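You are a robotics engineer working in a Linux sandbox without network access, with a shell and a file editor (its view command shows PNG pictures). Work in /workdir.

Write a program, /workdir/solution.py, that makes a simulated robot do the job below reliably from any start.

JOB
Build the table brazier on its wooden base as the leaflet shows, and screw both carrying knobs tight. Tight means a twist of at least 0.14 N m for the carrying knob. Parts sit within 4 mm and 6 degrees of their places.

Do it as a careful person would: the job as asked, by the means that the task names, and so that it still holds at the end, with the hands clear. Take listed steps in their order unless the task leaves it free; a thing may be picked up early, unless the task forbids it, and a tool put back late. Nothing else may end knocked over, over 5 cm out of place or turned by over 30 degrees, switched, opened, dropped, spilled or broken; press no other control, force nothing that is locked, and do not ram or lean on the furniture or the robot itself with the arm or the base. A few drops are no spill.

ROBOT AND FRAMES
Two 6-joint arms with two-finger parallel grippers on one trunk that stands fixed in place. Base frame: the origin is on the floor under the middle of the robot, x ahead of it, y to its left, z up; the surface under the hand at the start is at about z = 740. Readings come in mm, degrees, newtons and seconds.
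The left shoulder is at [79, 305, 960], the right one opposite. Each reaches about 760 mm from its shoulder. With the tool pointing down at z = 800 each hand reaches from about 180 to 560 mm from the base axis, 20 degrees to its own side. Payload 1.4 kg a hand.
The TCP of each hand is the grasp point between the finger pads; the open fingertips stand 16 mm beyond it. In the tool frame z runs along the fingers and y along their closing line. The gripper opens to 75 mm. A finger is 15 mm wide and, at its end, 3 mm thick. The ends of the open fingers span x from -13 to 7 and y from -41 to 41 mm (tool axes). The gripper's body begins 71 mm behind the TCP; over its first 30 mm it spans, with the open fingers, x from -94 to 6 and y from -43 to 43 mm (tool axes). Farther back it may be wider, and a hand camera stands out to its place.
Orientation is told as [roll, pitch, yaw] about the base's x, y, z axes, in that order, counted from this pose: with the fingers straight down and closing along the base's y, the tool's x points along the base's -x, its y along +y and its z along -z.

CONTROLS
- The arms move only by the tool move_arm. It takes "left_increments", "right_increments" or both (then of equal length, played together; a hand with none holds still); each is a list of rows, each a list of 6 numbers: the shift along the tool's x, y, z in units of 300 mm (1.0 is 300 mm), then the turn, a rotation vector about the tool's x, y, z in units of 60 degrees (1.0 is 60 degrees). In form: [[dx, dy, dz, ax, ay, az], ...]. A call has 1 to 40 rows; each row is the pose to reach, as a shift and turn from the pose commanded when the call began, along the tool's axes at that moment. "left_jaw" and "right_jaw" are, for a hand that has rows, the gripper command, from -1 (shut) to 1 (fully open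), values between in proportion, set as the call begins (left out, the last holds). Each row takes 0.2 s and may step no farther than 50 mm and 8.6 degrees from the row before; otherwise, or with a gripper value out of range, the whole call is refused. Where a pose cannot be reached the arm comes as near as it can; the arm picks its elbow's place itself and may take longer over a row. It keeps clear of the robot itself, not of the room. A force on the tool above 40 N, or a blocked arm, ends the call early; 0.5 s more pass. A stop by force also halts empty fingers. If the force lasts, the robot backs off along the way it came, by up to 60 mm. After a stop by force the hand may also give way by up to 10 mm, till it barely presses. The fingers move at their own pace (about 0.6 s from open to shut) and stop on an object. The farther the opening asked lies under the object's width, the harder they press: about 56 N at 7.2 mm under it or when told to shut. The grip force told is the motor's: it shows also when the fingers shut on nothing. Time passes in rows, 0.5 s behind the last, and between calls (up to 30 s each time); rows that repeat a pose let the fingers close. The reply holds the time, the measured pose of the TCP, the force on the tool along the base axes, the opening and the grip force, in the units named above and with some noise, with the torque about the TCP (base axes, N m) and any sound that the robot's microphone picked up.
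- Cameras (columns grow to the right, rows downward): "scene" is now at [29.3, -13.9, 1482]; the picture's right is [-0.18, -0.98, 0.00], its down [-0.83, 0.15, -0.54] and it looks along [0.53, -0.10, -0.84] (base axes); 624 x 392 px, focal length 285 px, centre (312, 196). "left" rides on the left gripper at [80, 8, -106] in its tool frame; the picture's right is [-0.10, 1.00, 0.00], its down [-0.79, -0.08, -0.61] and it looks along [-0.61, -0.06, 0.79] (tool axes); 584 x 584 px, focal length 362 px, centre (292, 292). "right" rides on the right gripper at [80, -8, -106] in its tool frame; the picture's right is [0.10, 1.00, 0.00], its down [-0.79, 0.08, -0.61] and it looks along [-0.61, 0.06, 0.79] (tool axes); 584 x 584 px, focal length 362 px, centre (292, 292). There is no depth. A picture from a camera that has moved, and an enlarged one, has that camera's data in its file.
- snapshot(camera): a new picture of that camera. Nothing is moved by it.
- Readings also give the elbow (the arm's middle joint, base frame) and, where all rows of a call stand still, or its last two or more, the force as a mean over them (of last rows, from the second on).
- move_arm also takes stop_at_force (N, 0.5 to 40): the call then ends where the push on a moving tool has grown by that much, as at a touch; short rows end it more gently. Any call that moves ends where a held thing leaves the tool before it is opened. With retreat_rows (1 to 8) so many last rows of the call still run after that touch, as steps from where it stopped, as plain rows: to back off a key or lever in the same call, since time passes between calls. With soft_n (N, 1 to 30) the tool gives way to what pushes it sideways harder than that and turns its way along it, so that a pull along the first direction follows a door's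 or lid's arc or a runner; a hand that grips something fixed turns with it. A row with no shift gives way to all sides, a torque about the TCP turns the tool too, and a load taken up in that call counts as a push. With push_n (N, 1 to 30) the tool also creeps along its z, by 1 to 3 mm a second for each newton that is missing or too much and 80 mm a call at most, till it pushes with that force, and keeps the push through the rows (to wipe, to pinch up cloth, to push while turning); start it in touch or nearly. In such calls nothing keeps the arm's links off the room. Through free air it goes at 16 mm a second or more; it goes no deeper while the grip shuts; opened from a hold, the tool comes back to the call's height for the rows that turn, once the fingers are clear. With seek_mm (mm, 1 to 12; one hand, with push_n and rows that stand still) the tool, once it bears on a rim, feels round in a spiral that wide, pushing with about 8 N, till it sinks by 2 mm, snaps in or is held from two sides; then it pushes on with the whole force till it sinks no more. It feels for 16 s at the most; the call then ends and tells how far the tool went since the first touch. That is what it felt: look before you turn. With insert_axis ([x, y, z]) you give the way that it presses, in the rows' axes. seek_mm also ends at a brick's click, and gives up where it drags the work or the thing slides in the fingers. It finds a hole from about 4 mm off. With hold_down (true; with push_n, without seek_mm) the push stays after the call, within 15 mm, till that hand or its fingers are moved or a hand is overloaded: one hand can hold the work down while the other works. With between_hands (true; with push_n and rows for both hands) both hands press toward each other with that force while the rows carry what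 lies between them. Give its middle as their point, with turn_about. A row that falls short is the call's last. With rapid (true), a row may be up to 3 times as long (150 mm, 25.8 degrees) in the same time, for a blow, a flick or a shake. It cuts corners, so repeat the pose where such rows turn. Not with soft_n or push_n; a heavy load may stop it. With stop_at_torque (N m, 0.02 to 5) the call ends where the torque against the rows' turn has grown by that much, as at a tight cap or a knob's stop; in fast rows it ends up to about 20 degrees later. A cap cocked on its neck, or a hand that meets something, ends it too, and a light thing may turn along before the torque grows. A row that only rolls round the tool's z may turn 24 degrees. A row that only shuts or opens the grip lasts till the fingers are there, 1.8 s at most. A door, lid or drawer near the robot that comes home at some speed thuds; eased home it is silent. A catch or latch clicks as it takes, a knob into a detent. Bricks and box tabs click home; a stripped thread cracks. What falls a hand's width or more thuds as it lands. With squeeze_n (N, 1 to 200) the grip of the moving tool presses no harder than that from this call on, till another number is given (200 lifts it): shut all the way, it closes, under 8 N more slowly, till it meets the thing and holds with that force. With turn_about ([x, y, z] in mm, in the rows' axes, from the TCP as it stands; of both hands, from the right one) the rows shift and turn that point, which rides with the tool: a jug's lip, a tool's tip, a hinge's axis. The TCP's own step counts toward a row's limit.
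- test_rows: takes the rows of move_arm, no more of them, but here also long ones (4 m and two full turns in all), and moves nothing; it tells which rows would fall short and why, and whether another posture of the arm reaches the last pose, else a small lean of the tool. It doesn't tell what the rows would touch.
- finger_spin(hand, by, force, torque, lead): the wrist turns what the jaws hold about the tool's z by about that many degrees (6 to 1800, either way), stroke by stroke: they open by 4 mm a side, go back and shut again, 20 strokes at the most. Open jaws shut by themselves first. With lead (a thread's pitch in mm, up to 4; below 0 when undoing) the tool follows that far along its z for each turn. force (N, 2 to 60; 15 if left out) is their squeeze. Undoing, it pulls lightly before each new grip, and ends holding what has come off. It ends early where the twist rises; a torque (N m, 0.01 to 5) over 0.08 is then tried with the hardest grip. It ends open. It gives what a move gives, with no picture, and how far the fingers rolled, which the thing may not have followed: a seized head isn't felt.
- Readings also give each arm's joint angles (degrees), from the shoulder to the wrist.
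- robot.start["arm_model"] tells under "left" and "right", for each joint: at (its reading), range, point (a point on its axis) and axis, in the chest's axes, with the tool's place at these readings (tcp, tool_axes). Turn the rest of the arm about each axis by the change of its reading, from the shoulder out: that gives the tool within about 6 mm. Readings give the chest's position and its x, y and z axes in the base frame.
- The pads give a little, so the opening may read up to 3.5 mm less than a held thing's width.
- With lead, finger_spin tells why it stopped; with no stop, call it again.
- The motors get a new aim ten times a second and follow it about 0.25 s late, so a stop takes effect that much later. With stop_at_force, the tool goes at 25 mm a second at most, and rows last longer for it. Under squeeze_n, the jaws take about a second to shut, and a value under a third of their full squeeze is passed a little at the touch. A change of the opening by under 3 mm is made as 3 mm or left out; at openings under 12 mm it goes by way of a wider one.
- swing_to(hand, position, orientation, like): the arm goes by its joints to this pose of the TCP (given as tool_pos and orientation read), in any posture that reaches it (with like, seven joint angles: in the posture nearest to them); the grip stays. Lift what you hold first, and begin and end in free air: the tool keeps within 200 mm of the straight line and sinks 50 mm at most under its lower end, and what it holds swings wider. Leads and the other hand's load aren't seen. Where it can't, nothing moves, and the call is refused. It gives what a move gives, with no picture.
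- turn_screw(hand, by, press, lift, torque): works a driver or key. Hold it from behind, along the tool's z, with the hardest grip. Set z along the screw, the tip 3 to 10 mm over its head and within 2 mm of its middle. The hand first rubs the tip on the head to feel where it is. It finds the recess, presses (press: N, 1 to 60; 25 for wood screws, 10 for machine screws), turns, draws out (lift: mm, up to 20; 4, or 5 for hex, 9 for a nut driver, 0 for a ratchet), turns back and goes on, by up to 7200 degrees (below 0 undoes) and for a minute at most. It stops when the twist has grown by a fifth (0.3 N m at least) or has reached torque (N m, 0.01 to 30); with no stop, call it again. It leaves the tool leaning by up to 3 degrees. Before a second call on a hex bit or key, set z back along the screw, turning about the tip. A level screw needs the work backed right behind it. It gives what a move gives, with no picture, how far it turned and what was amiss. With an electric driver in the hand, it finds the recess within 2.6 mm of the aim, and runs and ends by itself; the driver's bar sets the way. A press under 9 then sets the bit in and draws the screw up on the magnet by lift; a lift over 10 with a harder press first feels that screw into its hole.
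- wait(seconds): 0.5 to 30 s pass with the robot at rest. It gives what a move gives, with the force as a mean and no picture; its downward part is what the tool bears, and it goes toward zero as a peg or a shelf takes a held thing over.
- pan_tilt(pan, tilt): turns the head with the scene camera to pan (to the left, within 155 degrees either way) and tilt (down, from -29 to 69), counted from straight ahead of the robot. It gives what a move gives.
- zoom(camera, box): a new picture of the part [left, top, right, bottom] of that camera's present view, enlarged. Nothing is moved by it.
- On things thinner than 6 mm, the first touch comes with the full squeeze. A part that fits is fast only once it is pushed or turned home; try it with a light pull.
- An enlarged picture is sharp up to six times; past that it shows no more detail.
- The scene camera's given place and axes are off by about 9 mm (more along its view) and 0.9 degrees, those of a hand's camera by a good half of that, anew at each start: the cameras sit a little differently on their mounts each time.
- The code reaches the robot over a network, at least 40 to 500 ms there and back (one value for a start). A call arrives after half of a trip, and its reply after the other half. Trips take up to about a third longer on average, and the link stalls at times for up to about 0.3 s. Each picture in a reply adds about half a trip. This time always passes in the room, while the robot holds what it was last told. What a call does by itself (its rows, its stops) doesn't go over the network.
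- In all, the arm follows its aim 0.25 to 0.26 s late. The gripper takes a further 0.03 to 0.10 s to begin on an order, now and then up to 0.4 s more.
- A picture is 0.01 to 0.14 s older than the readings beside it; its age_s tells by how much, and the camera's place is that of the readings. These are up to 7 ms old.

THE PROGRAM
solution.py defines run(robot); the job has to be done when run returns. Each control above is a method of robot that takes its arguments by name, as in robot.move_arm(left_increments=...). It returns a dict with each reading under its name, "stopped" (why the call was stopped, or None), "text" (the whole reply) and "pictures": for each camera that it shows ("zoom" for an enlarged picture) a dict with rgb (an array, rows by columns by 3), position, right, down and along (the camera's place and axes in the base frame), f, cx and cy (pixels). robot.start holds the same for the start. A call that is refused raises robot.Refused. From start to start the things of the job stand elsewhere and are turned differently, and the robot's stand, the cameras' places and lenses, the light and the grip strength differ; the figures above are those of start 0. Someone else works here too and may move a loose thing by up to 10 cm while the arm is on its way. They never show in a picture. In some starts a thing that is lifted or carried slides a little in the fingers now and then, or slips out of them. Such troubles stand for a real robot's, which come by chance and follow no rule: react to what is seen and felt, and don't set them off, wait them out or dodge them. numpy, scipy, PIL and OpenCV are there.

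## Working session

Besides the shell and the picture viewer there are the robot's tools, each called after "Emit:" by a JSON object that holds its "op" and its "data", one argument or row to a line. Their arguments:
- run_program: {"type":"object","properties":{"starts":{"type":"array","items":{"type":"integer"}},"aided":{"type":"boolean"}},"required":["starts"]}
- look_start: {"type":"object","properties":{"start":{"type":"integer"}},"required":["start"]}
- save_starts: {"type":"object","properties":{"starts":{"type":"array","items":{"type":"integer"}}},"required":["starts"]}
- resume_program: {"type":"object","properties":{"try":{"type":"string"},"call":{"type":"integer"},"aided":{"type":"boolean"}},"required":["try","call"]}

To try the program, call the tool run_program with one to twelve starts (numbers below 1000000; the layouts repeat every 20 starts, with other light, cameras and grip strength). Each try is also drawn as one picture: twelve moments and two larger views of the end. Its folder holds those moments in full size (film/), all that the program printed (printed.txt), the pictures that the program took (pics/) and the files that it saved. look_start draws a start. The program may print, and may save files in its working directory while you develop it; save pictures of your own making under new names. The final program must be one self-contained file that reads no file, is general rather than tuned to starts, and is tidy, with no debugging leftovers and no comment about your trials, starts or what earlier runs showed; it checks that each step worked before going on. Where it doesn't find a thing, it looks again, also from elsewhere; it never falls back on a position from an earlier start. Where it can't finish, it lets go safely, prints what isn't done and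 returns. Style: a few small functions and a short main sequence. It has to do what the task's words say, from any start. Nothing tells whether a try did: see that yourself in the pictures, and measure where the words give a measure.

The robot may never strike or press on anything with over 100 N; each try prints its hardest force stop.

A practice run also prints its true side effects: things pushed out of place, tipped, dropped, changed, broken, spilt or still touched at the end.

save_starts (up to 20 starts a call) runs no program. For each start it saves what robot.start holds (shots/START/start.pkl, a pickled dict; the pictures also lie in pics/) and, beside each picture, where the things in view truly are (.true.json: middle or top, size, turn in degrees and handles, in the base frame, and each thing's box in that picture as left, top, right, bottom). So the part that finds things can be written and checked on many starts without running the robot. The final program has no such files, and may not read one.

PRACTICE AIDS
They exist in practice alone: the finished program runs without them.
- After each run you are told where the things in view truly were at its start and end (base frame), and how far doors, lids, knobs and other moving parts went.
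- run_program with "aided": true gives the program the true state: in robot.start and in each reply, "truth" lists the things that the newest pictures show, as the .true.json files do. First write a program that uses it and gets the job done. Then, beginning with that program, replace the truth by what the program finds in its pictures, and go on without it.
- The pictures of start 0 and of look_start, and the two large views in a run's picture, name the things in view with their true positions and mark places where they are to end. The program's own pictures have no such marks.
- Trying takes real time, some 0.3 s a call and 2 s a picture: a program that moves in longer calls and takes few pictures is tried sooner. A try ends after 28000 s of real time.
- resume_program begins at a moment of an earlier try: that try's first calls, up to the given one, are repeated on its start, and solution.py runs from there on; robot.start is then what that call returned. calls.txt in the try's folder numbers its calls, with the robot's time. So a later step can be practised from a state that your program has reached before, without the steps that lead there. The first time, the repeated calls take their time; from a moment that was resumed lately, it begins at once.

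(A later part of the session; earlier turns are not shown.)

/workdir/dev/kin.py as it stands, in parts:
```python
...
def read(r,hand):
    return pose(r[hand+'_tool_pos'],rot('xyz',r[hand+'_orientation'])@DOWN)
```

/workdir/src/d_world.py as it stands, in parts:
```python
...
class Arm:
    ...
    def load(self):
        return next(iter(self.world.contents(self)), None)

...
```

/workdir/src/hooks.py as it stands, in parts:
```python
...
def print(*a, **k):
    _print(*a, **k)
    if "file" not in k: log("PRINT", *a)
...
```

```bash
cd /workdir && cat src/f_steps.py
```

```text
# ---------------------------------------------------------------- the parts and their places

ORDER = "firebrick", "notched end plate", "side plate", "grill bar", "carrying knob"
BRICK, END_PLATE, SIDE_PLATE, BAR, KNOB = ORDER
PLATES = END_PLATE, SIDE_PLATE
HALF_TURNS = [np.eye(4), turn("z", 180)]
BRICK_PLAY, PLATE_PLAY = (0.7, 0.7, 0.3, 0.3, 0.3, 0.4), (0.7, 0.4, 0.3, 2, 0.2, 0.3)
BAR_PLAY, KNOB_PLAY = (0.7, 0.6, 0.4, 0.1, 0.2, 0.3), (0.7, 0.7, 2.5, 0.7, 0.7, 0.1)


class Part(Body):
    """side: the hand that fits it. grip: height of the TCP in it. Lifted by `rise` it is clear of its
    place; below `snag` nothing can catch it any more. play: how far it may lie off in its holder.
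    turns: the turns that leave it the same."""

    def __init__(self, name, shape, size, grip, rise, snag, play, turns=HALF_TURNS, bottom=0.0):
        super().__init__(name, shape, size, bottom)
        self.grip, self.rise, self.snag, self.play, self.turns = grip, rise, snag, play, turns
        self.width, self.upturned, self.done = size[1], False, False
        self.side = self.place = None

    def grasp(self, tilt):
        """The tool's pose in the part's frame. A fallen bar is taken with the fingertips."""
        return shift(z=9 if self.name == BAR and self.fallen is not None else self.grip) @ DOWN @ turn("y", tilt)

    def stand(self, upturned):
        """A knob that stands on its head is taken by its foot."""
        if upturned != self.upturned:
            self.shape, self.upturned = self.shape.placed(shift(z=37) @ turn("x", 180)), upturned
            self.width, self.grip = (22, 39) if upturned else (32, 36)


def make_parts():
    rolls = [T @ turn("x", roll) for T in HALF_TURNS for roll in range(-35, 36, 5)]
    spins = [turn("z", angle) for angle in range(0, 360, 15)]
    kinds = [
        ((BRICK, brick_shape(), (97, 54, 22), 24, 22, 2.4, BRICK_PLAY),
         [(side, shift(-51 * side, v, 24)) for side in (1, -1) for v in (35, -35)]),
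        ((END_PLATE, end_plate_shape(), (172, 3, 84), 76, 22, 7, PLATE_PLAY),
         [(1, shift(u, 0, 24) @ turn("z", 90)) for u in (106, -106)]),
        ((SIDE_PLATE, side_plate_shape(), (240, 3, 62), 56, 75, 15, PLATE_PLAY),
         [(1, shift(0, v, 33)) for v in (74, -74)]),
        ((BAR, bar_shape(), (240, 10, 10), 2, 10, 10, BAR_PLAY, rolls, -5),
         [(-1, shift(0, 57.5 - 23 * k, 106)) for k in range(6)]),
        ((KNOB, knob_shape(), (32, 32, 37), 36, 15, 10, KNOB_PLAY, spins),
         [(side, shift(-150 * side, 0, 20.5) @ turn("z", 90 + 80 * side)) for side in (1, -1)])]
    for kind, places in kinds:
        for side, place in places:
            part = Part(*kind)
            part.side, part.place = side, place
            yield part


def make_things(world):
    world.base = world.add(Body("base", base_shape(), (350, 192, 30)))
    plate_rack = world.add(Body("plate rack", plate_rack_shape(), (140, 184, 30)))
    bar_rack = world.add(Body("bar rack", bar_rack_shape(), (160, 224, 27)))
    for part in make_parts():
        world.add(part)
    for k, plate in enumerate(parts_of(world, *PLATES)):
        plate.holder, plate.rel = plate_rack, shift(0, 46 * k - 69, 10)
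    for k, bar in enumerate(parts_of(world, BAR)):
        bar.holder, bar.rel = bar_rack, shift(0, 40 * k - 100, 27)


def parts_of(world, *names):
    return [body for body in world.bodies if body.name in (names or ORDER)]


def loose_parts(world, *names):
    return [part for part in parts_of(world, *names) if part.holder is None]


def survey(world):
    """Finds everything that stands on the table and gives each hand the loose parts on its side."""
    search(world, world.contents(None))
    for name in (BRICK, KNOB):
        parts = [part for part in loose_parts(world, name) if part.fallen is None]
        leftmost_first = sorted(parts, key=lambda part: -world.pose(part)[1, 3])
        for part, (slot, upturned) in zip(parts, [(other.slot, other.upturned) for other in leftmost_first]):
            part.slot = slot
            part.stand(upturned)


def calibrate(world, arm):
    """Looks at the base from a few sides, which tells the filter the joints' offsets."""
    target = move(world.pose(world.base), (-60 * arm.side, 0, 25))
    for yaw, tilt in ((25, 15), (70, 0), (-10, 25), (45, 0)):
        axes = turn("z", -yaw * arm.side) @ DOWN @ turn("y", -tilt)
        arm.travel(pose(target) @ axes @ shift(60, 0, -140))
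        world.measure(arm.look(), world.base)
    arm.calibrated = True
    arm.go_home()


# ---------------------------------------------------------------- taking and setting down

def room(world, part, tool, opening):
    """How far the open hand is from the table, the robot's trunk and all things but the part and what lies under it."""
    points, below = move(tool, hand_points(opening)), (*tool[:2, 3], TABLE + 5)
    under = [body for body in world.bodies if not isinstance(body, Part) and body.gap(world.pose(body), below) < 0]
    trunk = (points[:-len(HAND_CAMERA), ::2] - TRUNK_CORNER).max(1).min()
    return min(world.gap(points, under + [part, part.holder]).min(), points[:, 2].min() - TABLE + 10, trunk)


def ease(world, arm, part, T, grasp, rise, opening):
    """How well the hand can hold the part at T and `rise` above it, by the joints' freedom and the room
    round it. Above 0 it is comfortable, below -6 impossible."""
    tool = T @ grasp
    score = min(arm.freedom(tool), arm.freedom(shift(z=rise) @ tool), 10) - 4
    return min(score, room(world, part, tool, opening) - 2) if score > -6 else score


def easiest(world, arm, part, poses, grasp, rise, opening):
    options = ((ease(world, arm, part, T, grasp, rise, opening), T) for T in poses)
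    return max(options, key=lambda option: option[0] - 0.1 * lean_of(option[1]))


def plan_grip(world, arm, part, goals=(), rise=25, least=0, least_later=0):
    """The tilt of the hand, the part's turn for the grip and the goal that suit each other best, if any do.
    A fallen plate may lean between the open fingers by some slant."""
    plans, now = [], world.pose(part)
    tilts = [0] if part.name == KNOB else range(-32 if part.name in PLATES else -24, 17, 8)
    slants = range(-48, 49, 12) if part.name in PLATES and part.fallen is not None else [0]
    for tilt, slant in product(tilts, slants):
        grasp, T = part.grasp(tilt), now @ shift(z=part.grip) @ turn("x", slant) @ shift(z=-part.grip)
        first, here = easiest(world, arm, part, [T @ S for S in part.turns], grasp, 24, part.width + max(9, abs(slant)))
        later, goal = 6, None
        if goals and first > least:
            later, goal = easiest(world, arm, part, goals, grasp, rise, part.width + 3)
        if first > least and later > least_later:
            score = min(first, later) + 0.2 * max(first, later) - 0.1 * (abs(tilt) + lean_of(here) + 1.5 * abs(slant))
            plans.append((score, tilt, inv(now) @ here, goal))
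    return max(plans, key=lambda plan: plan[0])[1:] if plans else None


def reach_for(world, arm, part, tilt, here, opening):
    """Looks twice on the way down and brings the open fingers round the part; gives the tool's aim."""
    def over(T, height):
        return T @ here @ shift(z=height) @ part.grasp(tilt)

    world.hands_away(but=[arm])
    arm.jaws(75)
    arm.travel(over(world.pose(part), 65))
    T = world.locate(arm.look(), part, doubt=6)
    if part.holder is not world.base:
        arm.line(arm.drawn_in(over(T, part.middle[2] + part.half[2] - part.grip + 28)))
        T = world.locate(arm.look(), part)
    arm.jaws(opening)
    arm.settle(arm.drawn_in(over(T, 24)), 1.6)
    if part.holder is world.base:
        T = world.measure(arm.look(), world.base) @ part.rel
    if part.fallen is None:
        arm.settle(over(T, 0), 1.3, step=8)
    else:  # what it lies on may stop the fingers
        arm.settle(over(T, 7), 1.3, step=8)
        arm.line(over(T, -2), 4)
    return over(T, 0)


def pick(world, arm, part, tilt, here):
    tool = world.pose(part) @ here @ part.grasp(tilt)
    spare = next((s for s in (21, 15) if part.name != BAR and room(world, part, tool, part.width + s) > 4), 9)
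    slant = lean_of(here) if part.name in PLATES else 0
    T = reach_for(world, arm, part, tilt, here, part.width + max(spare, slant))
    if slant > 1:  # the open fingers swing the plate up on its lower edge, which may sink into a slot of the rack
        arm.line(T := pose(-world.pose(part)[:3, :3] @ here[:3, 3]) @ T, 5)
        arm.settle(T := shift(z=-14) @ T, 2, step=5)
    arm.jaws(0)
    if not arm.grips(part.width):
        raise Trouble(f"a {part.name} was not gripped")
    off = between(arm.pose, T) * (1, 0, 1, 0, 1, 0)
    if part.fallen is None:
        part.source = part.holder, part.rel
    part.holder, part.rel, part.fallen = arm, twist(off) @ inv(part.grasp(tilt)), None
    arm.settle(arm.drawn_in(shift(z=30) @ arm.pose), 3, step=6)
    check_hold(arm)


def check_hold(arm):
    if not arm.grips(arm.load.width):
        raise Trouble(f"a {arm.load.name} has left the fingers")


def look_past_load(arm):
    """Measures how the part lies between the fingers and gives the view with the part masked."""
    check_hold(arm)
    part, view = arm.load, arm.look()
    slip = 0.2 if part.name in (SIDE_PLATE, BAR) else 2  # the camera does not see their ends
    cov = spread(slip, 0.4, slip, 0.3, 0.75 * slip, 0.3)
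    M, _, share = fit(view, part.shape.untinted().placed(part.rel), arm.mount, cov, view.mask)
    if share > FOUND:
        part.rel = inv(arm.mount) @ M @ part.rel
    view.mask = view.covered(part.shape.solids, arm.mount @ part.rel)
    return view


def let_go(arm):
    """Hands the part's weight over, opens the fingers a little and draws them up."""
    arm.relax()
    arm.jaws(arm.width + 9)
    arm.line(arm.drawn_in(shift(z=32) @ arm.aim()), 8)


def set_down(world, arm, spot):
    part = arm.load
    arm.travel(shift(z=25) @ spot @ inv(part.rel))
    look_past_load(arm)
    arm.settle(shift(z=8) @ spot @ inv(part.rel), 2)
    arm.line(shift(z=-4) @ spot @ inv(part.rel), 4)
    world.put(part, arm.pose @ part.rel, doubt=3)
    let_go(arm)
    world.locate(arm.look(), part)


def free_spots(world, part, near, reserved):
    """Places on the table with room round them, those near a point first."""
    front, right, left = world.table
    grid = box(np.arange(max(front + 25, 245), 560, 10), np.arange(right + 90, left - 90, 10), [TABLE])
    options = []
    for yaw in (0, 90):
        points = grid[:, None] + move(turn("z", yaw), part.points)
        room = np.min([world.gap(points, without=[part])] + [body.gap(T, points) for body, T in reserved], 0).min(1)
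        cost = norm(grid[:, :2] - near, axis=1) - 6 * np.minimum(room, 40)
        fits = (room > 14) & (points[..., 0].min(1) > front + 8)
        options += [(c, on_table(x, y, yaw)) for c, (x, y, _) in zip(cost[fits], grid[fits])]
    return [T for _, T in sorted(options, key=lambda option: option[0])][:450:3]


def set_aside(world, arm, near, reserved=()):
    """Sets the held part down on a free place near a point."""
    part = arm.load
    for spot in free_spots(world, part, near, reserved):
        score, T = easiest(world, arm, part, [spot @ S for S in part.turns], inv(part.rel), 25, part.width + 9)
        if score > 0:
            return set_down(world, arm, T)
    raise Trouble(f"there is no room to set a {part.name} down")


def own_side(arm):
    return 330, 380 * arm.side


def relocate(world, arm, part, near, reserved):
    """Moves a loose part to a free place near a point; tells whether this hand could."""
    if plan_grip(world, arm, part, least=-4):
        for spot in free_spots(world, part, near, reserved):
            if plan := plan_grip(world, arm, part, [spot @ S for S in part.turns], least=-4, least_later=0):
                pick(world, arm, part, *plan[:2])
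                set_down(world, arm, plan[2])
                return True
    return False


def in_the_way(world, part, reserved, margin=12):
    points = move(world.pose(part), part.points)
    return any(body.gap(T, points).min() < margin for body, T in reserved)


def move_aside(world, part, reserved):
    """Moves a loose part out of the reserved room and into reach of the hand that is to fit it.
    Where the fingers have no room, a neighbour is moved first."""
    own, other = world.arms[part.side], world.arms[-part.side]
    for _ in range(4):
        if plan_grip(world, own, part, least=-4) and not in_the_way(world, part, reserved):
            return
        moves = [(own, part, own_side(own), reserved)]
        moves += [(arm, neighbour, own_side(arm), reserved) for neighbour in loose_parts(world) for arm in (own, other)
                  if neighbour is not part and in_the_way(world, neighbour, [(part, world.pose(part))], 26)]
        if not any(relocate(world, *args) for args in moves + [(other, part, (300, 0), [])]):
            break
    raise Trouble(f"there is no room for a {part.name}")


def turn_upright(world, knob):
    """Takes a knob that stands on its head by its foot and passes it to the other hand, which sets it down."""
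    for giver in sorted(world.arms.values(), key=lambda arm: -arm.side * world.pose(knob)[1, 3]):
        if plan := plan_grip(world, giver, knob, least=-6):
            break
    else:
        raise Trouble(f"a fallen {KNOB} is out of reach")
    taker = world.arms[-giver.side]
    pick(world, giver, knob, *plan[:2])
    offered = shift(320, 0, 1020) @ turn("x", 90 * giver.side) @ turn("z", -100 * giver.side)
    giver.travel(offered)
    giver.settle(offered, 2)
    grasp = shift(z=1) @ turn("z", -90 * giver.side)
    T = offered @ knob.rel
    taker.jaws(60)
    taker.travel(T @ grasp @ shift(z=-45))
    for distance in (30, 12, 0):
        view = taker.look()
        camera = world.camera(view)
        M, _, share = fit(view, knob.shape.untinted(), inv(camera) @ T, spread(5, 5, 5, 3, 3, 0.1), view.mask)
        if share < FOUND:
            raise Trouble(f"the {KNOB} is not to be seen in the other hand")
        T = camera @ M
        taker.settle(T @ grasp @ shift(z=-distance), 1.4, step=8)
    taker.jaws(0)
    if not taker.grips(32):
        raise Trouble(f"the {KNOB} was not taken over")
    knob.stand(upturned=False)
    knob.holder, knob.rel = taker, inv(knob.grasp(0))
    giver.jaws(40)
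    giver.line(giver.aim() @ shift(z=-35))
    giver.go_home()
    set_aside(world, taker, (330, 250 * taker.side))


# ---------------------------------------------------------------- bringing things into reach

def sweep(world, body, way):
    """The room that a thing and its contents pass through when it slides along these poses."""
    corners = [world.pose(body)] + way
    poses = corners[:1] + [T for A, B in zip(corners, way) for T in steps(A, B, 20)]
    return [(body, T) for T in poses] + [(part, T @ part.rel) for T in poses for part in world.contents(body)]


def overhang(world, body, T):
    return max(0, world.table[0] - move(T, body.points)[:, 0].min())


def find_way(world, body, goals):
    """A slide past the base and the racks, straight or round a corner, to the first goal that it can get to."""
    start, skip = world.pose(body), [body] + world.contents(body) + loose_parts(world)
    needed = min(12, *(world.gap(move(world.pose(b), b.points), skip).min() - 1 for b in [body] + world.contents(body)))
    for goal in goals:
        corners = [on_table(A[0, 3], B[1, 3], yaw_of(A)) for A, B in ((goal, start), (start, goal))]
        for way in [goal], [corners[0], goal], [corners[1], goal]:
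            if overhang(world, body, goal) < 30 and all(world.gap(move(T, b.points), skip).min() > needed
                                                        for b, T in sweep(world, body, way)[::-1]):
                return way


def handle(world, arm, body, way):
    """Where on the base or a rack the hand can grip it for this slide, and how wide the grip is."""
    points, width = {"base": ([(-106 * arm.side, -33, 48)], 12), "bar rack": ([(-67, -108, 30), (67, -108, 30)], 16),
                     "plate rack": (box((-48, 48), (-77, -90), [32]), 24)}[body.name]
    options = []
    for point, tilt in product(points, (10, 20, 28, 34, 42)):
        grasp = pose(point) @ turn("z", 90) @ DOWN @ turn("y", -tilt)
        tools = [T @ grasp for T in [world.pose(body), shift(z=25) @ world.pose(body)] + way]
        room = world.gap(move(tools[0], hand_points(width + 24)), [body] + loose_parts(world)).min()
        options.append((min(*map(arm.freedom, tools), room, 8) - 0.05 * tilt, grasp))
    score, grasp = max(options, key=lambda option: option[0])
    return (grasp, width) if score > -2.5 else None


def drag(world, body, goal, grasps):
    """Pulls on until the hands' readings tell that the gripped thing is at the goal."""
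    aim = now = world.pose(body)
    for _ in range(4):
        way = steps(aim, aim @ twist(between(now, goal)), 9, 2)[:40]
        stopped, aim = world.move({arm: [T @ grasp for T in way] for arm, grasp in grasps.items()}), way[-1]
        seen = np.mean([between(goal, arm.pose @ inv(grasp)) for arm, grasp in grasps.items()], 0)
        now = goal @ twist(seen * (1, 1, 0, 0, 0, 1))
        if stopped or norm(seen[:2]) < 5:
            break
    world.put(body, now, doubt=6)
    for arm in grasps:
        arm.relax()


def slide(world, body, way, arms):
    """Grips the base or a rack with those hands that reach it and slides it along these poses."""
    grips = {arm: grip for arm in arms if (grip := handle(world, arm, body, way))}
    if not grips:
        raise Trouble(f"the {body.name} is out of reach")
    world.hands_away(but=grips)
    for arm, (grasp, width) in grips.items():
        arm.jaws(width + 30)
        arm.travel(shift(z=50) @ world.pose(body) @ grasp)
        T = world.measure(arm.look(), body, doubt=6)
        arm.settle(arm.drawn_in(shift(z=25) @ T @ grasp), 2)
        arm.settle(T @ grasp, 1.5, step=8)
        arm.jaws(0)
        if not arm.grips(width):
            raise Trouble(f"the {body.name} was not gripped")
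    grasps = {arm: inv(world.pose(body)) @ arm.pose for arm in grips}
    for goal in way:
        drag(world, body, goal, grasps)
    for arm, (grasp, width) in grips.items():
        arm.jaws(width + 24)
        arm.line(arm.drawn_in(shift(z=50) @ arm.aim()))
        world.measure(arm.look(), body)


def clear_way(world, body, way):
    """Takes loose parts out of a slide's way, and out of the gap that it leaves between the base and the robot."""
    reserved = sweep(world, body, way + [shift(x=-45) @ way[-1]] * (body is world.base))
    for part in sorted(loose_parts(world), key=lambda part: (part.name != BRICK, -abs(world.pose(part)[1, 3]))):
        if body is world.base or in_the_way(world, part, reserved):
            move_aside(world, part, reserved)


def stretch(world, T):
    """How far the hands have to reach for the farthest place on a base that stands at T."""
    return max(norm((T @ part.place)[:2, 3] - hub(part.side)[:2]) + 0.3 * part.rise for part in parts_of(world))


def bring_base(world):
    """Slides the base to where both hands can work on all of it."""
    def cost(T):
        return (max(stretch(world, T), 498) + 0.5 * overhang(world, base, T) + 0.4 * abs(yaw_of(T) + 87)
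                + 0.03 * norm(between(world.pose(base), T)))

    base = world.base
    goals = [on_table(*goal) for goal in product(range(340, 450, 10), range(-40, 70, 10), range(-97, -81, 5))]
    for _ in range(4):
        way = find_way(world, base, sorted(goals, key=cost))
        if not way or cost(world.pose(base)) < cost(way[-1]) + 10:
            return
        clear_way(world, base, way)
        slide(world, base, way, world.arms.values())
    raise Trouble("the base did not slide into reach")


def bring_rack(world, arm, rack):
    """Slides a rack nearer, by no more than its last part needs."""
    def handy(T):
        poses = [shift(x=10) @ T @ last.rel @ S for S in last.turns]
        return easiest(world, arm, last, poses, last.grasp(0), 24, 0)[0] > 0

    start, last = world.pose(rack), world.contents(rack)[-1]
    moves = sorted(product(range(10, 200, 10), range(-60, 101, 20), (-10, 0, 10)),
                   key=lambda m: norm(np.multiply(m, (1, 1, 2))))
    goals = (shift(-dx, dy * arm.side) @ start @ turn("z", yaw) for dx, dy, yaw in moves)
    way = not handy(start) and find_way(world, rack, filter(handy, goals))
    if way and handle(world, arm, rack, way):
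        clear_way(world, rack, way)
        rack.origin = start if rack.origin is None else rack.origin
        slide(world, rack, way, [arm])


def astray(world):
    """The racks that have been slid and are not back yet."""
    return [rack for rack in world.bodies
            if rack.origin is not None and norm(between(world.pose(rack), rack.origin)) > 25]


def return_racks(world):
    for _ in range(3):
        for rack in astray(world):
            way = find_way(world, rack, [shift(y=dy) @ rack.origin for dy in (0, 8, -8, 16, -16)]) or [rack.origin]
            slide(world, rack, way, [world.arms[1 if rack.name == "plate rack" else -1]])
```

```bash
cd /workdir && cat src/g_build.py src/e_search.py
```

```text
# ---------------------------------------------------------------- fitting the parts

NUDGES = sorted(((i + j / 2, 0.87 * j) for i in range(-3, 4) for j in range(-2, 3)),
                key=lambda nudge: norm(np.multiply(nudge, (1, 1.4))))[:17]


def way_in(part, place, height):
    """Where the part is to be at this height over its place. A brick starts well clear of the end
    wall of its pocket and is then led down along that wall."""
    outward = np.interp(height, (10, 15), (8, -2.7)) if part.name == BRICK else 0
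    return shift(outward * np.sign(place[0, 3]), 0, height) @ place


def lower(arm, base, place, top):
    """Lowers the part from `top` over its place until it is in or caught; gives the height left."""
    part = arm.load
    for height in np.linspace(top, -4.5, int(top / 9) + 2)[1:]:
        arm.line(base @ way_in(part, place, height) @ inv(part.rel), 3)
        left = between(base @ place, arm.pose @ part.rel)[2]
        if left > height + 9:
            break
    check_hold(arm)
    return left


def insert(world, arm, holder, place):
    """Lines the held part up by sight and lowers it; where it catches, lifts it and tries a little aside."""
    part = arm.load
    pitch = 1.6 if part.name == KNOB else 2.6
    arm.travel(world.pose(holder) @ way_in(part, place, part.rise + 18) @ inv(part.rel))
    heights = (part.rise + 10, part.rise + 4)
    for nudge in NUDGES:
        aim = place @ shift(*np.multiply(nudge, pitch))
        for height in heights:
            T = world.measure(look_past_load(arm), holder)
            corners = move(part.rel, block(*part.half[:2], 0, 0))
            arm.settle(T @ way_in(part, aim, height) @ inv(part.rel), 0.43 * pitch, corners)
        left = lower(arm, T, aim, height)
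        if left < part.snag:
            break
        heights = (left + 7 if part.name in (SIDE_PLATE, KNOB) else part.rise + 6,)
        arm.settle(T @ way_in(part, aim, heights[0] + 2) @ inv(part.rel), 3, step=6)
    else:
        raise Trouble(f"a {part.name} does not go into its place")
    part.holder, part.rel = holder, place @ shift(z=6 * (part.name == KNOB))
    let_go(arm)


def handiest(world, arm, holder, places):
    return max(places, key=lambda place: arm.freedom(world.pose(holder) @ place @ inv(arm.load.rel)))


def put_back(world, arm):
    """Returns the held part to its rack or to the table."""
    holder, place = arm.load.source
    if holder is None:
        set_aside(world, arm, own_side(arm))
    else:
        insert(world, arm, holder, handiest(world, arm, holder, [place @ S for S in arm.load.turns]))


def fetch(world, part, goals):
    """Takes the part with a hand that can also put it in; gives that arm."""
    either = part.holder is None and part.name != KNOB
    arms = [world.arms[side] for side in (part.side, -part.side)[:1 + either]]
    for least in (0, 0, -3, -6):
        for arm in arms:
            if plan := plan_grip(world, arm, part, goals, part.rise + 10, least, max(least - 2, -6)):
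                pick(world, arm, part, *plan[:2])
                return arm
        if part.holder is None and part.name in (BRICK, KNOB):
            move_aside(world, part, [])
        elif part.holder not in (None, world.base):
            bring_rack(world, arms[0], part.holder)
    raise Trouble(f"a {part.name} is out of reach")


def mount(world, part):
    places = [part.place @ S for S in HALF_TURNS[:1 if part.name == KNOB else 2]]
    arm = fetch(world, part, [world.pose(world.base) @ place for place in places])
    insert(world, arm, world.base, handiest(world, arm, world.base, places))
    arm.jaws(75)
    world.locate(arm.look(), part)


def crooked_bars(world, tolerance):
    """Measures the bars' lengthwise places from the head; gives those that lie off."""
    world.hands_away()
    world.look_over()
    view = world.zoom(world.pose(world.base) @ shift(z=70), 150)
    base = world.measure(view, world.base)
    for bar in parts_of(world, BAR):
        world.locate_in(view, base, bar, (10,) + BAR_PLAY[1:])
    return [bar for bar in parts_of(world, BAR) if abs(bar.rel[0, 3]) > tolerance]


def centre_bar(world, bar):
    """Slides a bar along its notches to the middle."""
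    arm, off = world.arms[bar.side], bar.rel[0, 3]
    plan = plan_grip(world, arm, bar, least=-6)
    if not plan:
        raise Trouble(f"a {BAR} is out of reach")
    reach_for(world, arm, bar, *plan[:2], bar.width + 9)
    arm.jaws(0)
    arm.settle(pose(world.pose(world.base)[:3, :3] @ (-off, 0, 1)) @ arm.pose, 0.8)
    let_go(arm)


# ---------------------------------------------------------------- screwing the knobs down

def roll_lag(arm):
    """Degrees by which the wrist's roll is held back from its clockwise turn."""
    return -between(arm.command, arm.told)[5]


def is_tight(arm, idle):
    """Grips hard and leads the wrist a few degrees on, which limits the twist to about 0.4 N m.
    idle: the lag and the torque that a freely running knob gives."""
    arm.jaws(0)
    if not arm.grips(32):
        raise Trouble(f"a {KNOB} has come off its stud")
    held = 0
    for _ in range(12):
        arm.roll([3 + idle[0] - roll_lag(arm)] * 2)
        held += roll_lag(arm) > idle[0] + 2 and arm.torque > idle[1] + 0.2
        if held == 2 or roll_lag(arm) < idle[0] + 0.9:
            break
    return held == 2


def begin_stroke(world, arm, knob):
    """Sets the open fingers round the knob; gives how far they can roll from there past the bars' ends."""
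    axis = reach_for(world, arm, knob, 0, np.eye(4), 44)[:3, 3] - (0, 0, knob.rel[2, 3] - knob.place[2, 3] - 3)
    square = yaw_of(world.pose(world.base)) + 90 + 90 * knob.side
    tools = [T for yaw in range(25, -26, -1) if arm.freedom(T := pose(axis) @ turn("z", square + yaw) @ DOWN) > 1][:46]
    if len(tools) < 12:
        raise Trouble(f"there is no room to turn a {KNOB}")
    arm.settle(tools[len(tools) // 2], 1)
    arm.roll([-(len(tools) // 2)])
    return len(tools) - 1


def tighten(world, knob):
    """Turns the knob in short strokes, with a grip so light that it slips at the stop, then makes it fast."""
    arm = world.arms[knob.side]
    stroke, felt = begin_stroke(world, arm, knob), []
    start = arm.command
    for k in range(int(4000 / stroke)):
        arm.roll([0, 0, stroke / 2, stroke], 29.7)
        felt.append((roll_lag(arm), arm.torque))
        arm.roll(np.linspace(0, between(arm.command, start)[5], 3), 38)
        idle = np.median(felt, 0)
        if k % 16 == 15 or k > 3 and felt[-1][0] > idle[0] + 0.5:
            if is_tight(arm, idle):
                let_go(arm)
                knob.rel = knob.place
                world.locate(arm.look(), knob)
                return knob.rel[2, 3] < knob.place[2, 3] + 3.5
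            arm.roll([0, 0, between(arm.command, start)[5]], 38)
    raise Trouble(f"a {KNOB} does not come tight")


# ---------------------------------------------------------------- the job

def get_ready(world):
    """Clears the head's view, finds the things and the table's edges, and calibrates the arms."""
    if not world.table:
        for arm in world.arms.values():
            arm.line(arm.home, 30)
            arm.find_camera()
        survey(world)
        world.table = table_edges(world)
    for arm in world.arms.values():
        if not arm.calibrated:
            calibrate(world, arm)


def fit_all(world, name):
    for part in parts_of(world, name):
        if not part.done:
            on_stud = name == KNOB and part.holder is world.base and norm((part.rel - part.place)[:2, 3]) < 6
            if not on_stud:
                mount(world, part)
            part.done = name != KNOB or tighten(world, part)


def true_bars(world, tolerance):
    for _ in range(6):
        crooked = crooked_bars(world, tolerance)
        if not crooked:
            return
        for bar in crooked:
            centre_bar(world, bar)
    raise Trouble("the grill bars do not lie evenly")


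def build(world):
    """Does whatever is still left of the job."""
    for knob in loose_parts(world, KNOB):
        if knob.upturned:
            turn_upright(world, knob)
    if not world.contents(world.base):
        bring_base(world)
    for name in ORDER:
        fit_all(world, name)
        if name in (BAR, KNOB):
            true_bars(world, 3.3 if any(knob.holder for knob in parts_of(world, KNOB)) else 2.4)
    return_racks(world)
    if undone(world):
        raise Trouble("the last check failed")


def free_hands(world):
    """Lets go of what the hands only touch and puts back what they hold."""
    reply = world.robot.wait(seconds=0.5)
    for arm in world.arms.values():
        arm.note(reply)
        if arm.load and not arm.grips(arm.load.width):
            world.lay(arm.load, world.pose(arm.load))
        arm.relax()
        if not arm.load:
            arm.jaws(min(75, arm.width + 10))
    for arm in sorted(world.arms.values(), key=lambda arm: bool(arm.load)):
        if arm.load:
            put_back(world, arm)
        arm.go_home()


def lay_loads_down(world):
    for arm in world.arms.values():
        if arm.load:
            set_aside(world, arm, own_side(arm))


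def undone(world):
    return ([f"a {part.name} is not {'tight' if part.name == KNOB else 'in its place'}"
             for part in parts_of(world) if not part.done] + [f"the {rack.name} is not back" for rack in astray(world)])


def leave(world):
    """Frees the hands, returns the racks and takes the hands away, as far as each of these can be done."""
    for step in (free_hands, lay_loads_down, return_racks, World.hands_away):
        with suppress(Trouble):
            step(world)


def run(robot):
    world = World(robot)
    make_things(world)
    for attempt in range(12):
        try:
            if attempt:
                free_hands(world)
                survey(world)
            get_ready(world)
            build(world)
            break
        except Trouble as trouble:
            print("Setback:", trouble)
    leave(world)
    left = undone(world)
    print("Not done: " + "; ".join(left) if left else "The brazier is built and both knobs are tight.")
# ---------------------------------------------------------------- searching the table

CELL = 3.0
MAP_X, MAP_Y = np.arange(100, 820, CELL), np.arange(-750, 750, CELL)


def from_above(world, height):
    """The head's picture laid flat on a level over the table: log brightness, warmth and greenness
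    against the table's own colour."""
    view = world.overview
    points = box(MAP_X, MAP_Y, [TABLE + height]).reshape(len(MAP_X), len(MAP_Y), 3)
    uv = np.float32(view.project(move(inv(world.camera(view)), points)))
    tone = cv2.remap(view.tone, uv, None, cv2.INTER_LINEAR, borderMode=cv2.BORDER_REPLICATE)
    tone[..., 0] = np.log(tone[..., 0])
    return np.moveaxis(tone - np.median(tone[60:180, 100:400], axis=(0, 1)), 2, 0)


def ramp(values, zero, one):
    return np.clip((values - zero) / (one - zero), 0, 1)


def spots(score, inside, around, yaws):
    """Poses, best first, where the score is high in the rectangles `inside` and low in the rest of `around`."""
    reach = int(norm(around) / CELL) + 1
    grid = box(*[np.arange(-reach, reach + 1) * CELL] * 2, [0]).reshape(2 * reach + 1, -1, 3)
    matches = []
    for yaw in yaws:
        x, y = np.abs(move(turn("z", -yaw), grid)).transpose(2, 0, 1)[:2]
        high = np.any([(x0 <= x) & (x <= x1) & (y <= y1) for x0, x1, y1 in inside], 0)
        low = (x <= around[0]) & (y <= around[1]) & ~high
        matches.append(cv2.filter2D(np.float32(score), -1, np.float32(high / high.sum() - low / low.sum())))
    best, which = np.max(matches, 0), np.argmax(matches, 0)
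    found = []
    while best.max() > 0.2 and len(found) < 8:
        i, j = np.unravel_index(best.argmax(), best.shape)
        found.append(on_table(MAP_X[i], MAP_Y[j], yaws[which[i, j]]))
        cv2.circle(best, (int(j), int(i)), int(1.3 * min(around) / CELL), 0, -1)
    return found


def candidates(world, body):
    """Poses at which the colours suggest this kind of thing."""
    light, warm, green = from_above(world, {"carrying knob": 28, "plate rack": 45}.get(body.name, 22))
    across = range(-180, 0, 4)
    if body.name == "base":
        return spots(ramp(warm, 0.1, 0.6), [(120, 175, 96)], (195, 116), across)
    if body.name == "bar rack":
        return spots(ramp(warm, 0.05, 0.4), [(0, 80, 112)], (110, 135), across)
    if body.name == "plate rack":
        plates = spots(ramp(green, 0.08, 0.25), [(0, 120, 35)], (150, 70), across)
        return [T @ turn("z", flip) @ shift(y=-46) for T in plates for flip in (0, 180)]
    if body.name == "firebrick":
        return spots(ramp(warm, 0.05, 0.3) * ramp(green, -0.04, 0), [(0, 48, 27)], (60, 39), range(-180, 0, 6))
    return spots(ramp(warm, 0.05, 0.25) * ramp(light, 0.3, -0.1), [(0, 15, 15)], (30, 30), [0])


def stand_as_seen(world, view, knob):
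    """Sets the knob's model on its foot or on its head, whichever matches the picture better."""
    M, shares = inv(world.camera(view)) @ world.pose(knob), {}
    for upturned in (False, True):
        knob.stand(upturned)
        shares[upturned] = fit(view, knob.shape, M, spread(8, 8, 1, 0.1, 0.1, 0.1), view.mask)[2]
    knob.stand(max(shares, key=shares.get))


def find(world, body, known, least):
    """Looks for a thing where it was last, then where the colours suggest it, clear of the known things."""
    last, fallen = world.pose(body), body.fallen
    for T in [on_table(*world.x[body.slot])] * bool(world.table) + candidates(world, body):
        centre = move(T, [(0, 0, 10)])
        if any(other.gap(world.pose(other), centre)[0] < 8 for other in known) or not world.in_sight(body, T):
            continue
        world.put(body, T, doubt=18 if body.name == "plate rack" else 7)
        view = world.zoom(T, body.half.max() + 30)
        if body.name == KNOB:
            stand_as_seen(world, view, body)
        with suppress(Trouble):
            world.measure(view, body, least=least if isinstance(body, Part) else FOUND)
            return True
        world.put(body, last)
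    if fallen is not None:
        world.lay(body, last)
    return False


def find_seated(world, part):
    """Looks for a lost part in the place it came from and in the one it was meant for, if it was lost there."""
    last, source = part.lost, part.source
    play = (10, 10 if part.name == KNOB else part.play[1]) + part.play[2:]
    for holder, place in source, (world.base, part.place):
        if holder and norm((world.pose(holder) @ place - last)[:2, 3]) < 45:
            view = world.zoom(world.pose(holder) @ place, 150)
            with suppress(Trouble):
                T = world.measure(view, holder)
                part.holder, part.rel = holder, place
                world.locate_in(view, T, part, play, least=0.45)
                part.fallen, part.done = None, holder is world.base and part.name != KNOB
                return True
    world.lay(part, last)
    part.source, part.lost = source, last
    return False


def view_of_loss(world, part):
    """A picture of where the part was lost, the other things as one shape, and their outline in it."""
    view, others = world.zoom(part.lost @ pose(part.middle), part.half[0] + 130), world.scene(without=part)
    return view, others, Outline(view, others, inv(world.camera(view)), view.mask, None)


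def resting_axes(others, places):
    """Points along the axes of bars that have come to rest at these places (x, y, yaw) on the other things."""
    heights = np.full((500, 800), TABLE, np.float32)
    for corners in sorted(others.solids, key=lambda solid: solid[:, 2].max()):
        cv2.fillConvexPoly(heights, cv2.convexHull(np.int32(corners[:, 1::-1] / 2 + (400.5, 0.5))), corners[:, 2].max())
    along, slants = np.linspace(-120, 120, 61, dtype=np.float32), np.linspace(-0.8, 0.8, 65)
    x, y = (places[:, k, None] + f(np.radians(places[:, 2:])) * along for k, f in enumerate((np.cos, np.sin)))
    below = cv2.dilate(heights, np.ones((2, 2)))[pixel(heights, np.dstack([y / 2 + 400, x / 2]))]
    middles = np.array([(below - np.float32(np.tan(slant)) * along)[:, np.abs(along) <= 122 * np.cos(slant)].max(1)
                        for slant in slants])
    slant, yaw = slants[middles.argmin(0)], np.radians(places[:, 2])
    axis = np.c_[np.cos(slant) * np.cos(yaw), np.cos(slant) * np.sin(yaw), np.sin(slant)]
    return np.c_[places[:, :2], middles.min(0) + 5][:, None] + axis[:, None] * along[::2, None]


def find_fallen_bar(world, bar):
    """Tries many ways in which a lost bar may have come to rest, for the one with new edges along both its sides."""
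    view, others, known = view_of_loss(world, bar)
    distances, camera, last = view.edge_distances(PLAIN).copy(), world.camera(view), bar.lost
    for uv, layer, k in ((uv, layer, k) for uv, layer in zip(known.uv, heading(known.normal)) for k in (-1, 0, 1)):
        cv2.circle(distances[(layer + k) % 8], np.int32(uv.round()), 5, 255, -1)
    distances[:, view.mask > 0] = 99
    rng = np.random.default_rng()
    places = (*last[:2, 3], yaw_of(last)) + rng.normal(size=(100000, 3)) * (55, 55, 45)
    for width in (3, 2.5, 2, 1.5, 1.2, 1, 1):
        places = places[places[:, 0] > world.table[0] + 25]
        axes = resting_axes(others, places)
        X = move(inv(camera), axes)
        uv = view.project(X)
        across = (uv[:, -1:] - uv[:, :1])[..., ::-1] * (1, -1)
        length = norm(across, axis=2)
        beside = [pixel(view.mask, uv + across / length[..., None] * side * view.f / X[..., 2:])
                  for side in (5, -5, 14, -14)]
        distance = np.array([distances[(heading(across) % 8, *at)] for at in beside])
        near = np.exp(-0.5 * (distance / (1.5 * width)) ** 2)
        seen = np.where((distance[:2] == 255).any(0), 0.3, near[:2].min(0) - 0.6 * near[2:].mean(0))
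        top = np.argsort(-((seen - 0.3) * length).sum(1))[:5000]
        top = top[np.sort(np.unique(places[top] // (20, 20, 8), axis=0, return_index=True)[1])][:300]
        seen = seen[top] * ~others.hides(camera[:3, 3], axes[top].reshape(-1, 3)).reshape(len(top), -1)
        order = np.argsort(-((seen - 0.3) * length[top]).sum(1))[:100]
        best, share, places = axes[top[order[0]]], seen[order[0]].mean(), places[top[order]]
        scatter = rng.normal(size=(150 * len(places), 3)) * (1.5, 1.5, 0.6) * width
        places = np.r_[places, np.repeat(places, 150, 0) + scatter]
    if share > 0.55:
        x, y, z = best[-1] - best[0]
        yaw, slant = np.degrees([np.arctan2(y, x), np.arctan2(z, np.hypot(x, y))])
        world.lay(bar, pose(best.mean(0)) @ turn("z", yaw) @ turn("y", -slant), spread(0.5, 4, 0.5, 0.1, 0.2, 2))
    return share > 0.55


def come_to_rest(part, T, eye, others):
    """The pose, moved on along the line of sight until the part lies on something."""
    ray, points = (T[:3, 3] - eye) / norm(T[:3, 3] - eye), move(T, part.shape.edges["at"])
    while points[:, 2].min() > TABLE and not others.inside(points).any():
        points, T = points + 3 * ray, pose(3 * ray) @ T
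    return T


def find_fallen(world, part):
    """Fits a lost brick or plate from many poses below the place where it was lost, then round the best fits."""
    view, others, known = view_of_loss(world, part)
    last, camera, mask, rng, fits = part.lost, world.camera(view), view.mask.copy(), np.random.default_rng(), []
    for uv in known.uv:
        cv2.circle(mask, np.int32(uv.round()), 2, 1, -1)
    below = on_table(*move(last, part.middle)[:2], yaw_of(last))
    for k in range(90):
        if k < 50:
            centre, cov = below @ shift(z=rng.uniform(5, last[2, 3] - TABLE + 25)), spread(25, 25, 15, 7, 7, 6)
            scatter = 15, 15, 0, 15 if part.name == BRICK else 45, 10, 10
        else:
            centre, cov = fits[k % 4][1] @ pose(part.middle), spread(10, 8, 8, 5, 2, 2)
            scatter = 18, 6, 6, 14, 2, 2
        guess = inv(camera) @ centre @ twist(rng.normal(size=6) * scatter) @ pose(-part.middle)
        M, left, share = fit(view, part.shape, guess, cov, mask)
        shown = Outline(view, part.shape, M, mask, others.placed(inv(camera @ M))).weight.sum()
        share *= np.sqrt(shown / (Outline(view, part.shape, M, 0 * mask, None).weight.sum() + 1))
        fits = sorted(fits + [(share, camera @ M, left)], key=lambda result: -result[0])
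    share, T, left = fits[0]
    if share > 0.4:
        world.lay(part, come_to_rest(part, T, camera[:3, 3], others), left + spread(4, 4, 4, 1.5, 1.5, 1.5))
    return share > 0.4


def find_any(world, body, known, least):
    if body.fallen is not None:
        finder = find_fallen_bar if body.name == BAR else find_fallen
        if find_seated(world, body) or body.name != KNOB and finder(world, body):
            return True
    return body.name not in (*PLATES, BAR) and find(world, body, known, least)


def search(world, bodies):
    """Finds these things, turning the head to other sides for those that don't show."""
    missing = list(bodies)
    for pan, tilt in ((0, 56), (22, 52), (-22, 52), (0, 67), (0, 44)):
        world.look_over(pan, tilt)
        for body in missing[:]:
            known = [b for b in world.bodies if b not in missing and b.holder not in missing]
            if find_any(world, body, known, CLEARLY_FOUND if tilt > 44 else FOUND):
                missing.remove(body)
        if not missing:
            return
    raise Trouble(f"no {missing[0].name} is to be seen")


def table_edges(world):
    """Front, right and left edge of the table: the first long lines beyond the things on it."""
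    tone = from_above(world, 0)
    points = np.vstack([move(world.pose(body), body.points) for body in world.bodies])
    (i0, i1), (j0, j1) = (np.searchsorted(axis, (v.min(), v.max())) for axis, v in zip((MAP_X, MAP_Y), points.T))
    along_x, along_y = (norm(np.roll(tone, 2, axis) - np.roll(tone, -2, axis), axis=0) for axis in (1, 2))
    front = np.flatnonzero(np.median(along_x[:i0, j0:j1], axis=1) > 0.12)
    sides = np.flatnonzero(np.median(along_y[i0:i1], axis=0) > 0.1)
    return (MAP_X[max(front, default=i0)], MAP_Y[max(sides[sides < j0], default=j0)],
            MAP_Y[min(sides[sides > j1], default=j1)])
```

```bash
cd /workdir && cat > tmp/mont.py <<'EOF'
import sys, cv2, numpy as np
d=sys.argv[1]; out=sys.argv[2]; names=sys.argv[3:]
ims=[]
for n in names:
    im=cv2.imread(f"{d}/pics/{n}.png"); im=cv2.resize(im,(400,int(400*im.shape[0]/im.shape[1])))
    c=np.zeros((400,400,3),np.uint8); c[:im.shape[0]]=im[:400]
    cv2.putText(c,n,(5,20),0,0.6,(0,0,255),2); ims.append(c)
while len(ims)%4: ims.append(ims[0]*0)
cv2.imwrite(out,np.vstack([np.hstack(ims[i:i+4]) for i in range(0,len(ims),4)]))
EOF
python tmp/mont.py runs/045_start116 tmp/m116a.png 023_scene 065_left 067_left 079_left 089_left 118_left 121_left 131_left 138_left 142_left 171_left 179_left
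```

```text
(no output)
```

View /workdir/tmp/m116a.png

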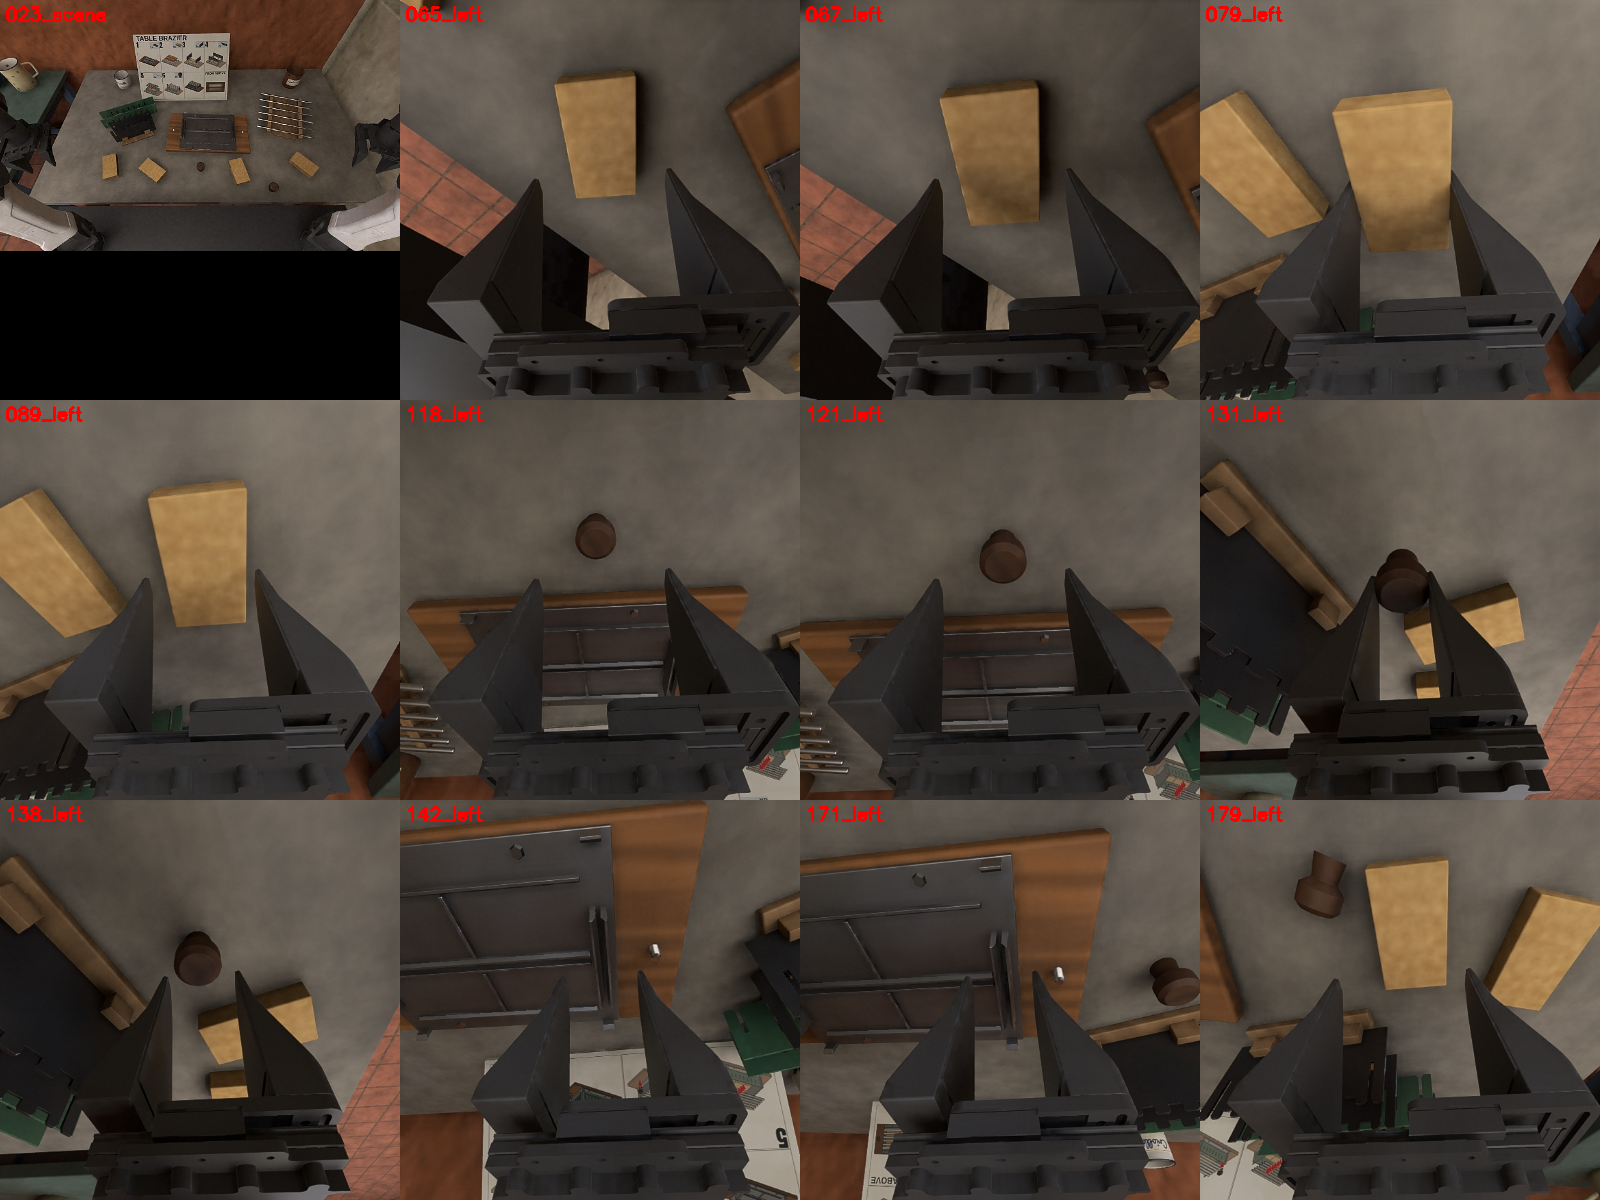

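```bash
cd /workdir && cat > tmp/bp.py <<'EOF'
import json, numpy as np, sys
d='runs/045_start116/pics/'
print(open(d+'179_left.json').read()[:700])
def bp(n,u,v,z,s=584/400):
    j=json.load(open(d+n+'.json'))
    return j
EOF
python tmp/bp.py; ls runs/045_start116/pics | head -20
```

```text
{"position": [254.1, 343.4, 930.7], "right": [-0.1781, 0.984, 0.0082], "down": [0.7325, 0.127, 0.6689], "along": [0.6571, 0.1252, -0.7433], "f": 362.5, "cx": 292.0, "cy": 292.0, "age_s": 0.097}
000_left.json
000_left.png
000_right.json
000_right.png
000_scene.json
000_scene.png
003_left.json
003_left.png
006_left.json
006_left.png
008_left.json
008_left.png
010_left.json
010_left.png
014_right.json
014_right.png
016_right.json
016_right.png
019_right.json
019_right.png
```

View /workdir/runs/045_start116/pics/179_left.png

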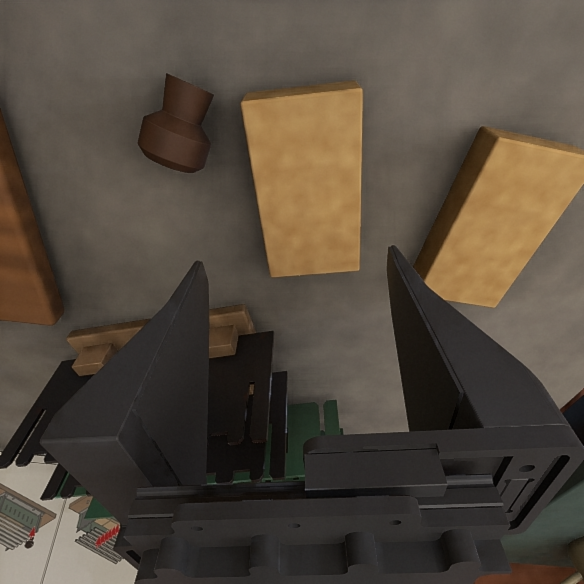

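```bash
cd /workdir && cat > tmp/bp.py <<'EOF'
import json, numpy as np, sys
d='runs/045_start116/pics/'
def bp(n,u,v,z,s=584/400):
    j=json.load(open(d+n+'.json'))
    u,v=u*s,v*s
    r=np.array(j['along'])+np.array(j['right'])*(u-j['cx'])/j['f']+np.array(j['down'])*(v-j['cy'])/j['f']
    p=np.array(j['position']); return (p+r*(z-p[2])/r[2]).round(0), p
print('138 knob top',bp('138_left',198,165,777))
print('171 knob top',bp('171_left',375,185,777))
print('179 knob head',bp('179_left',175,140,756,1),'foot',bp('179_left',188,88,752,1))
print('089 brick',bp('089_left',203,160,762),'other',bp('089_left',50,165,762))
print('138 brick',bp('138_left',258,222,762))
print('179 brick',bp('179_left',308,180,762,1),'other',bp('179_left',505,215,762,1))
print('179 base corner',bp('179_left',60,320,761,1))
EOF
python tmp/bp.py
```

```text
138 knob top (array([382., 279., 777.]), array([363.5, 198.1, 915.6]))
171 knob top (array([378., 257., 777.]), array([230.1, 141.5, 918.2]))
179 knob head (array([323., 302., 756.]), array([254.1, 343.4, 930.7])) foot (array([301., 307., 752.]), array([254.1, 343.4, 930.7]))
089 brick (array([327., 480., 762.]), array([247.3, 481.4, 895.5])) other (array([318., 387., 762.]), array([247.3, 481.4, 895.5]))
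138 brick (array([340., 346., 762.]), array([363.5, 198.1, 915.6]))
179 brick (array([329., 366., 762.]), array([254.1, 343.4, 930.7])) other (array([330., 473., 762.]), array([254.1, 343.4, 930.7]))
179 base corner (array([456., 223., 761.]), array([254.1, 343.4, 930.7]))
```

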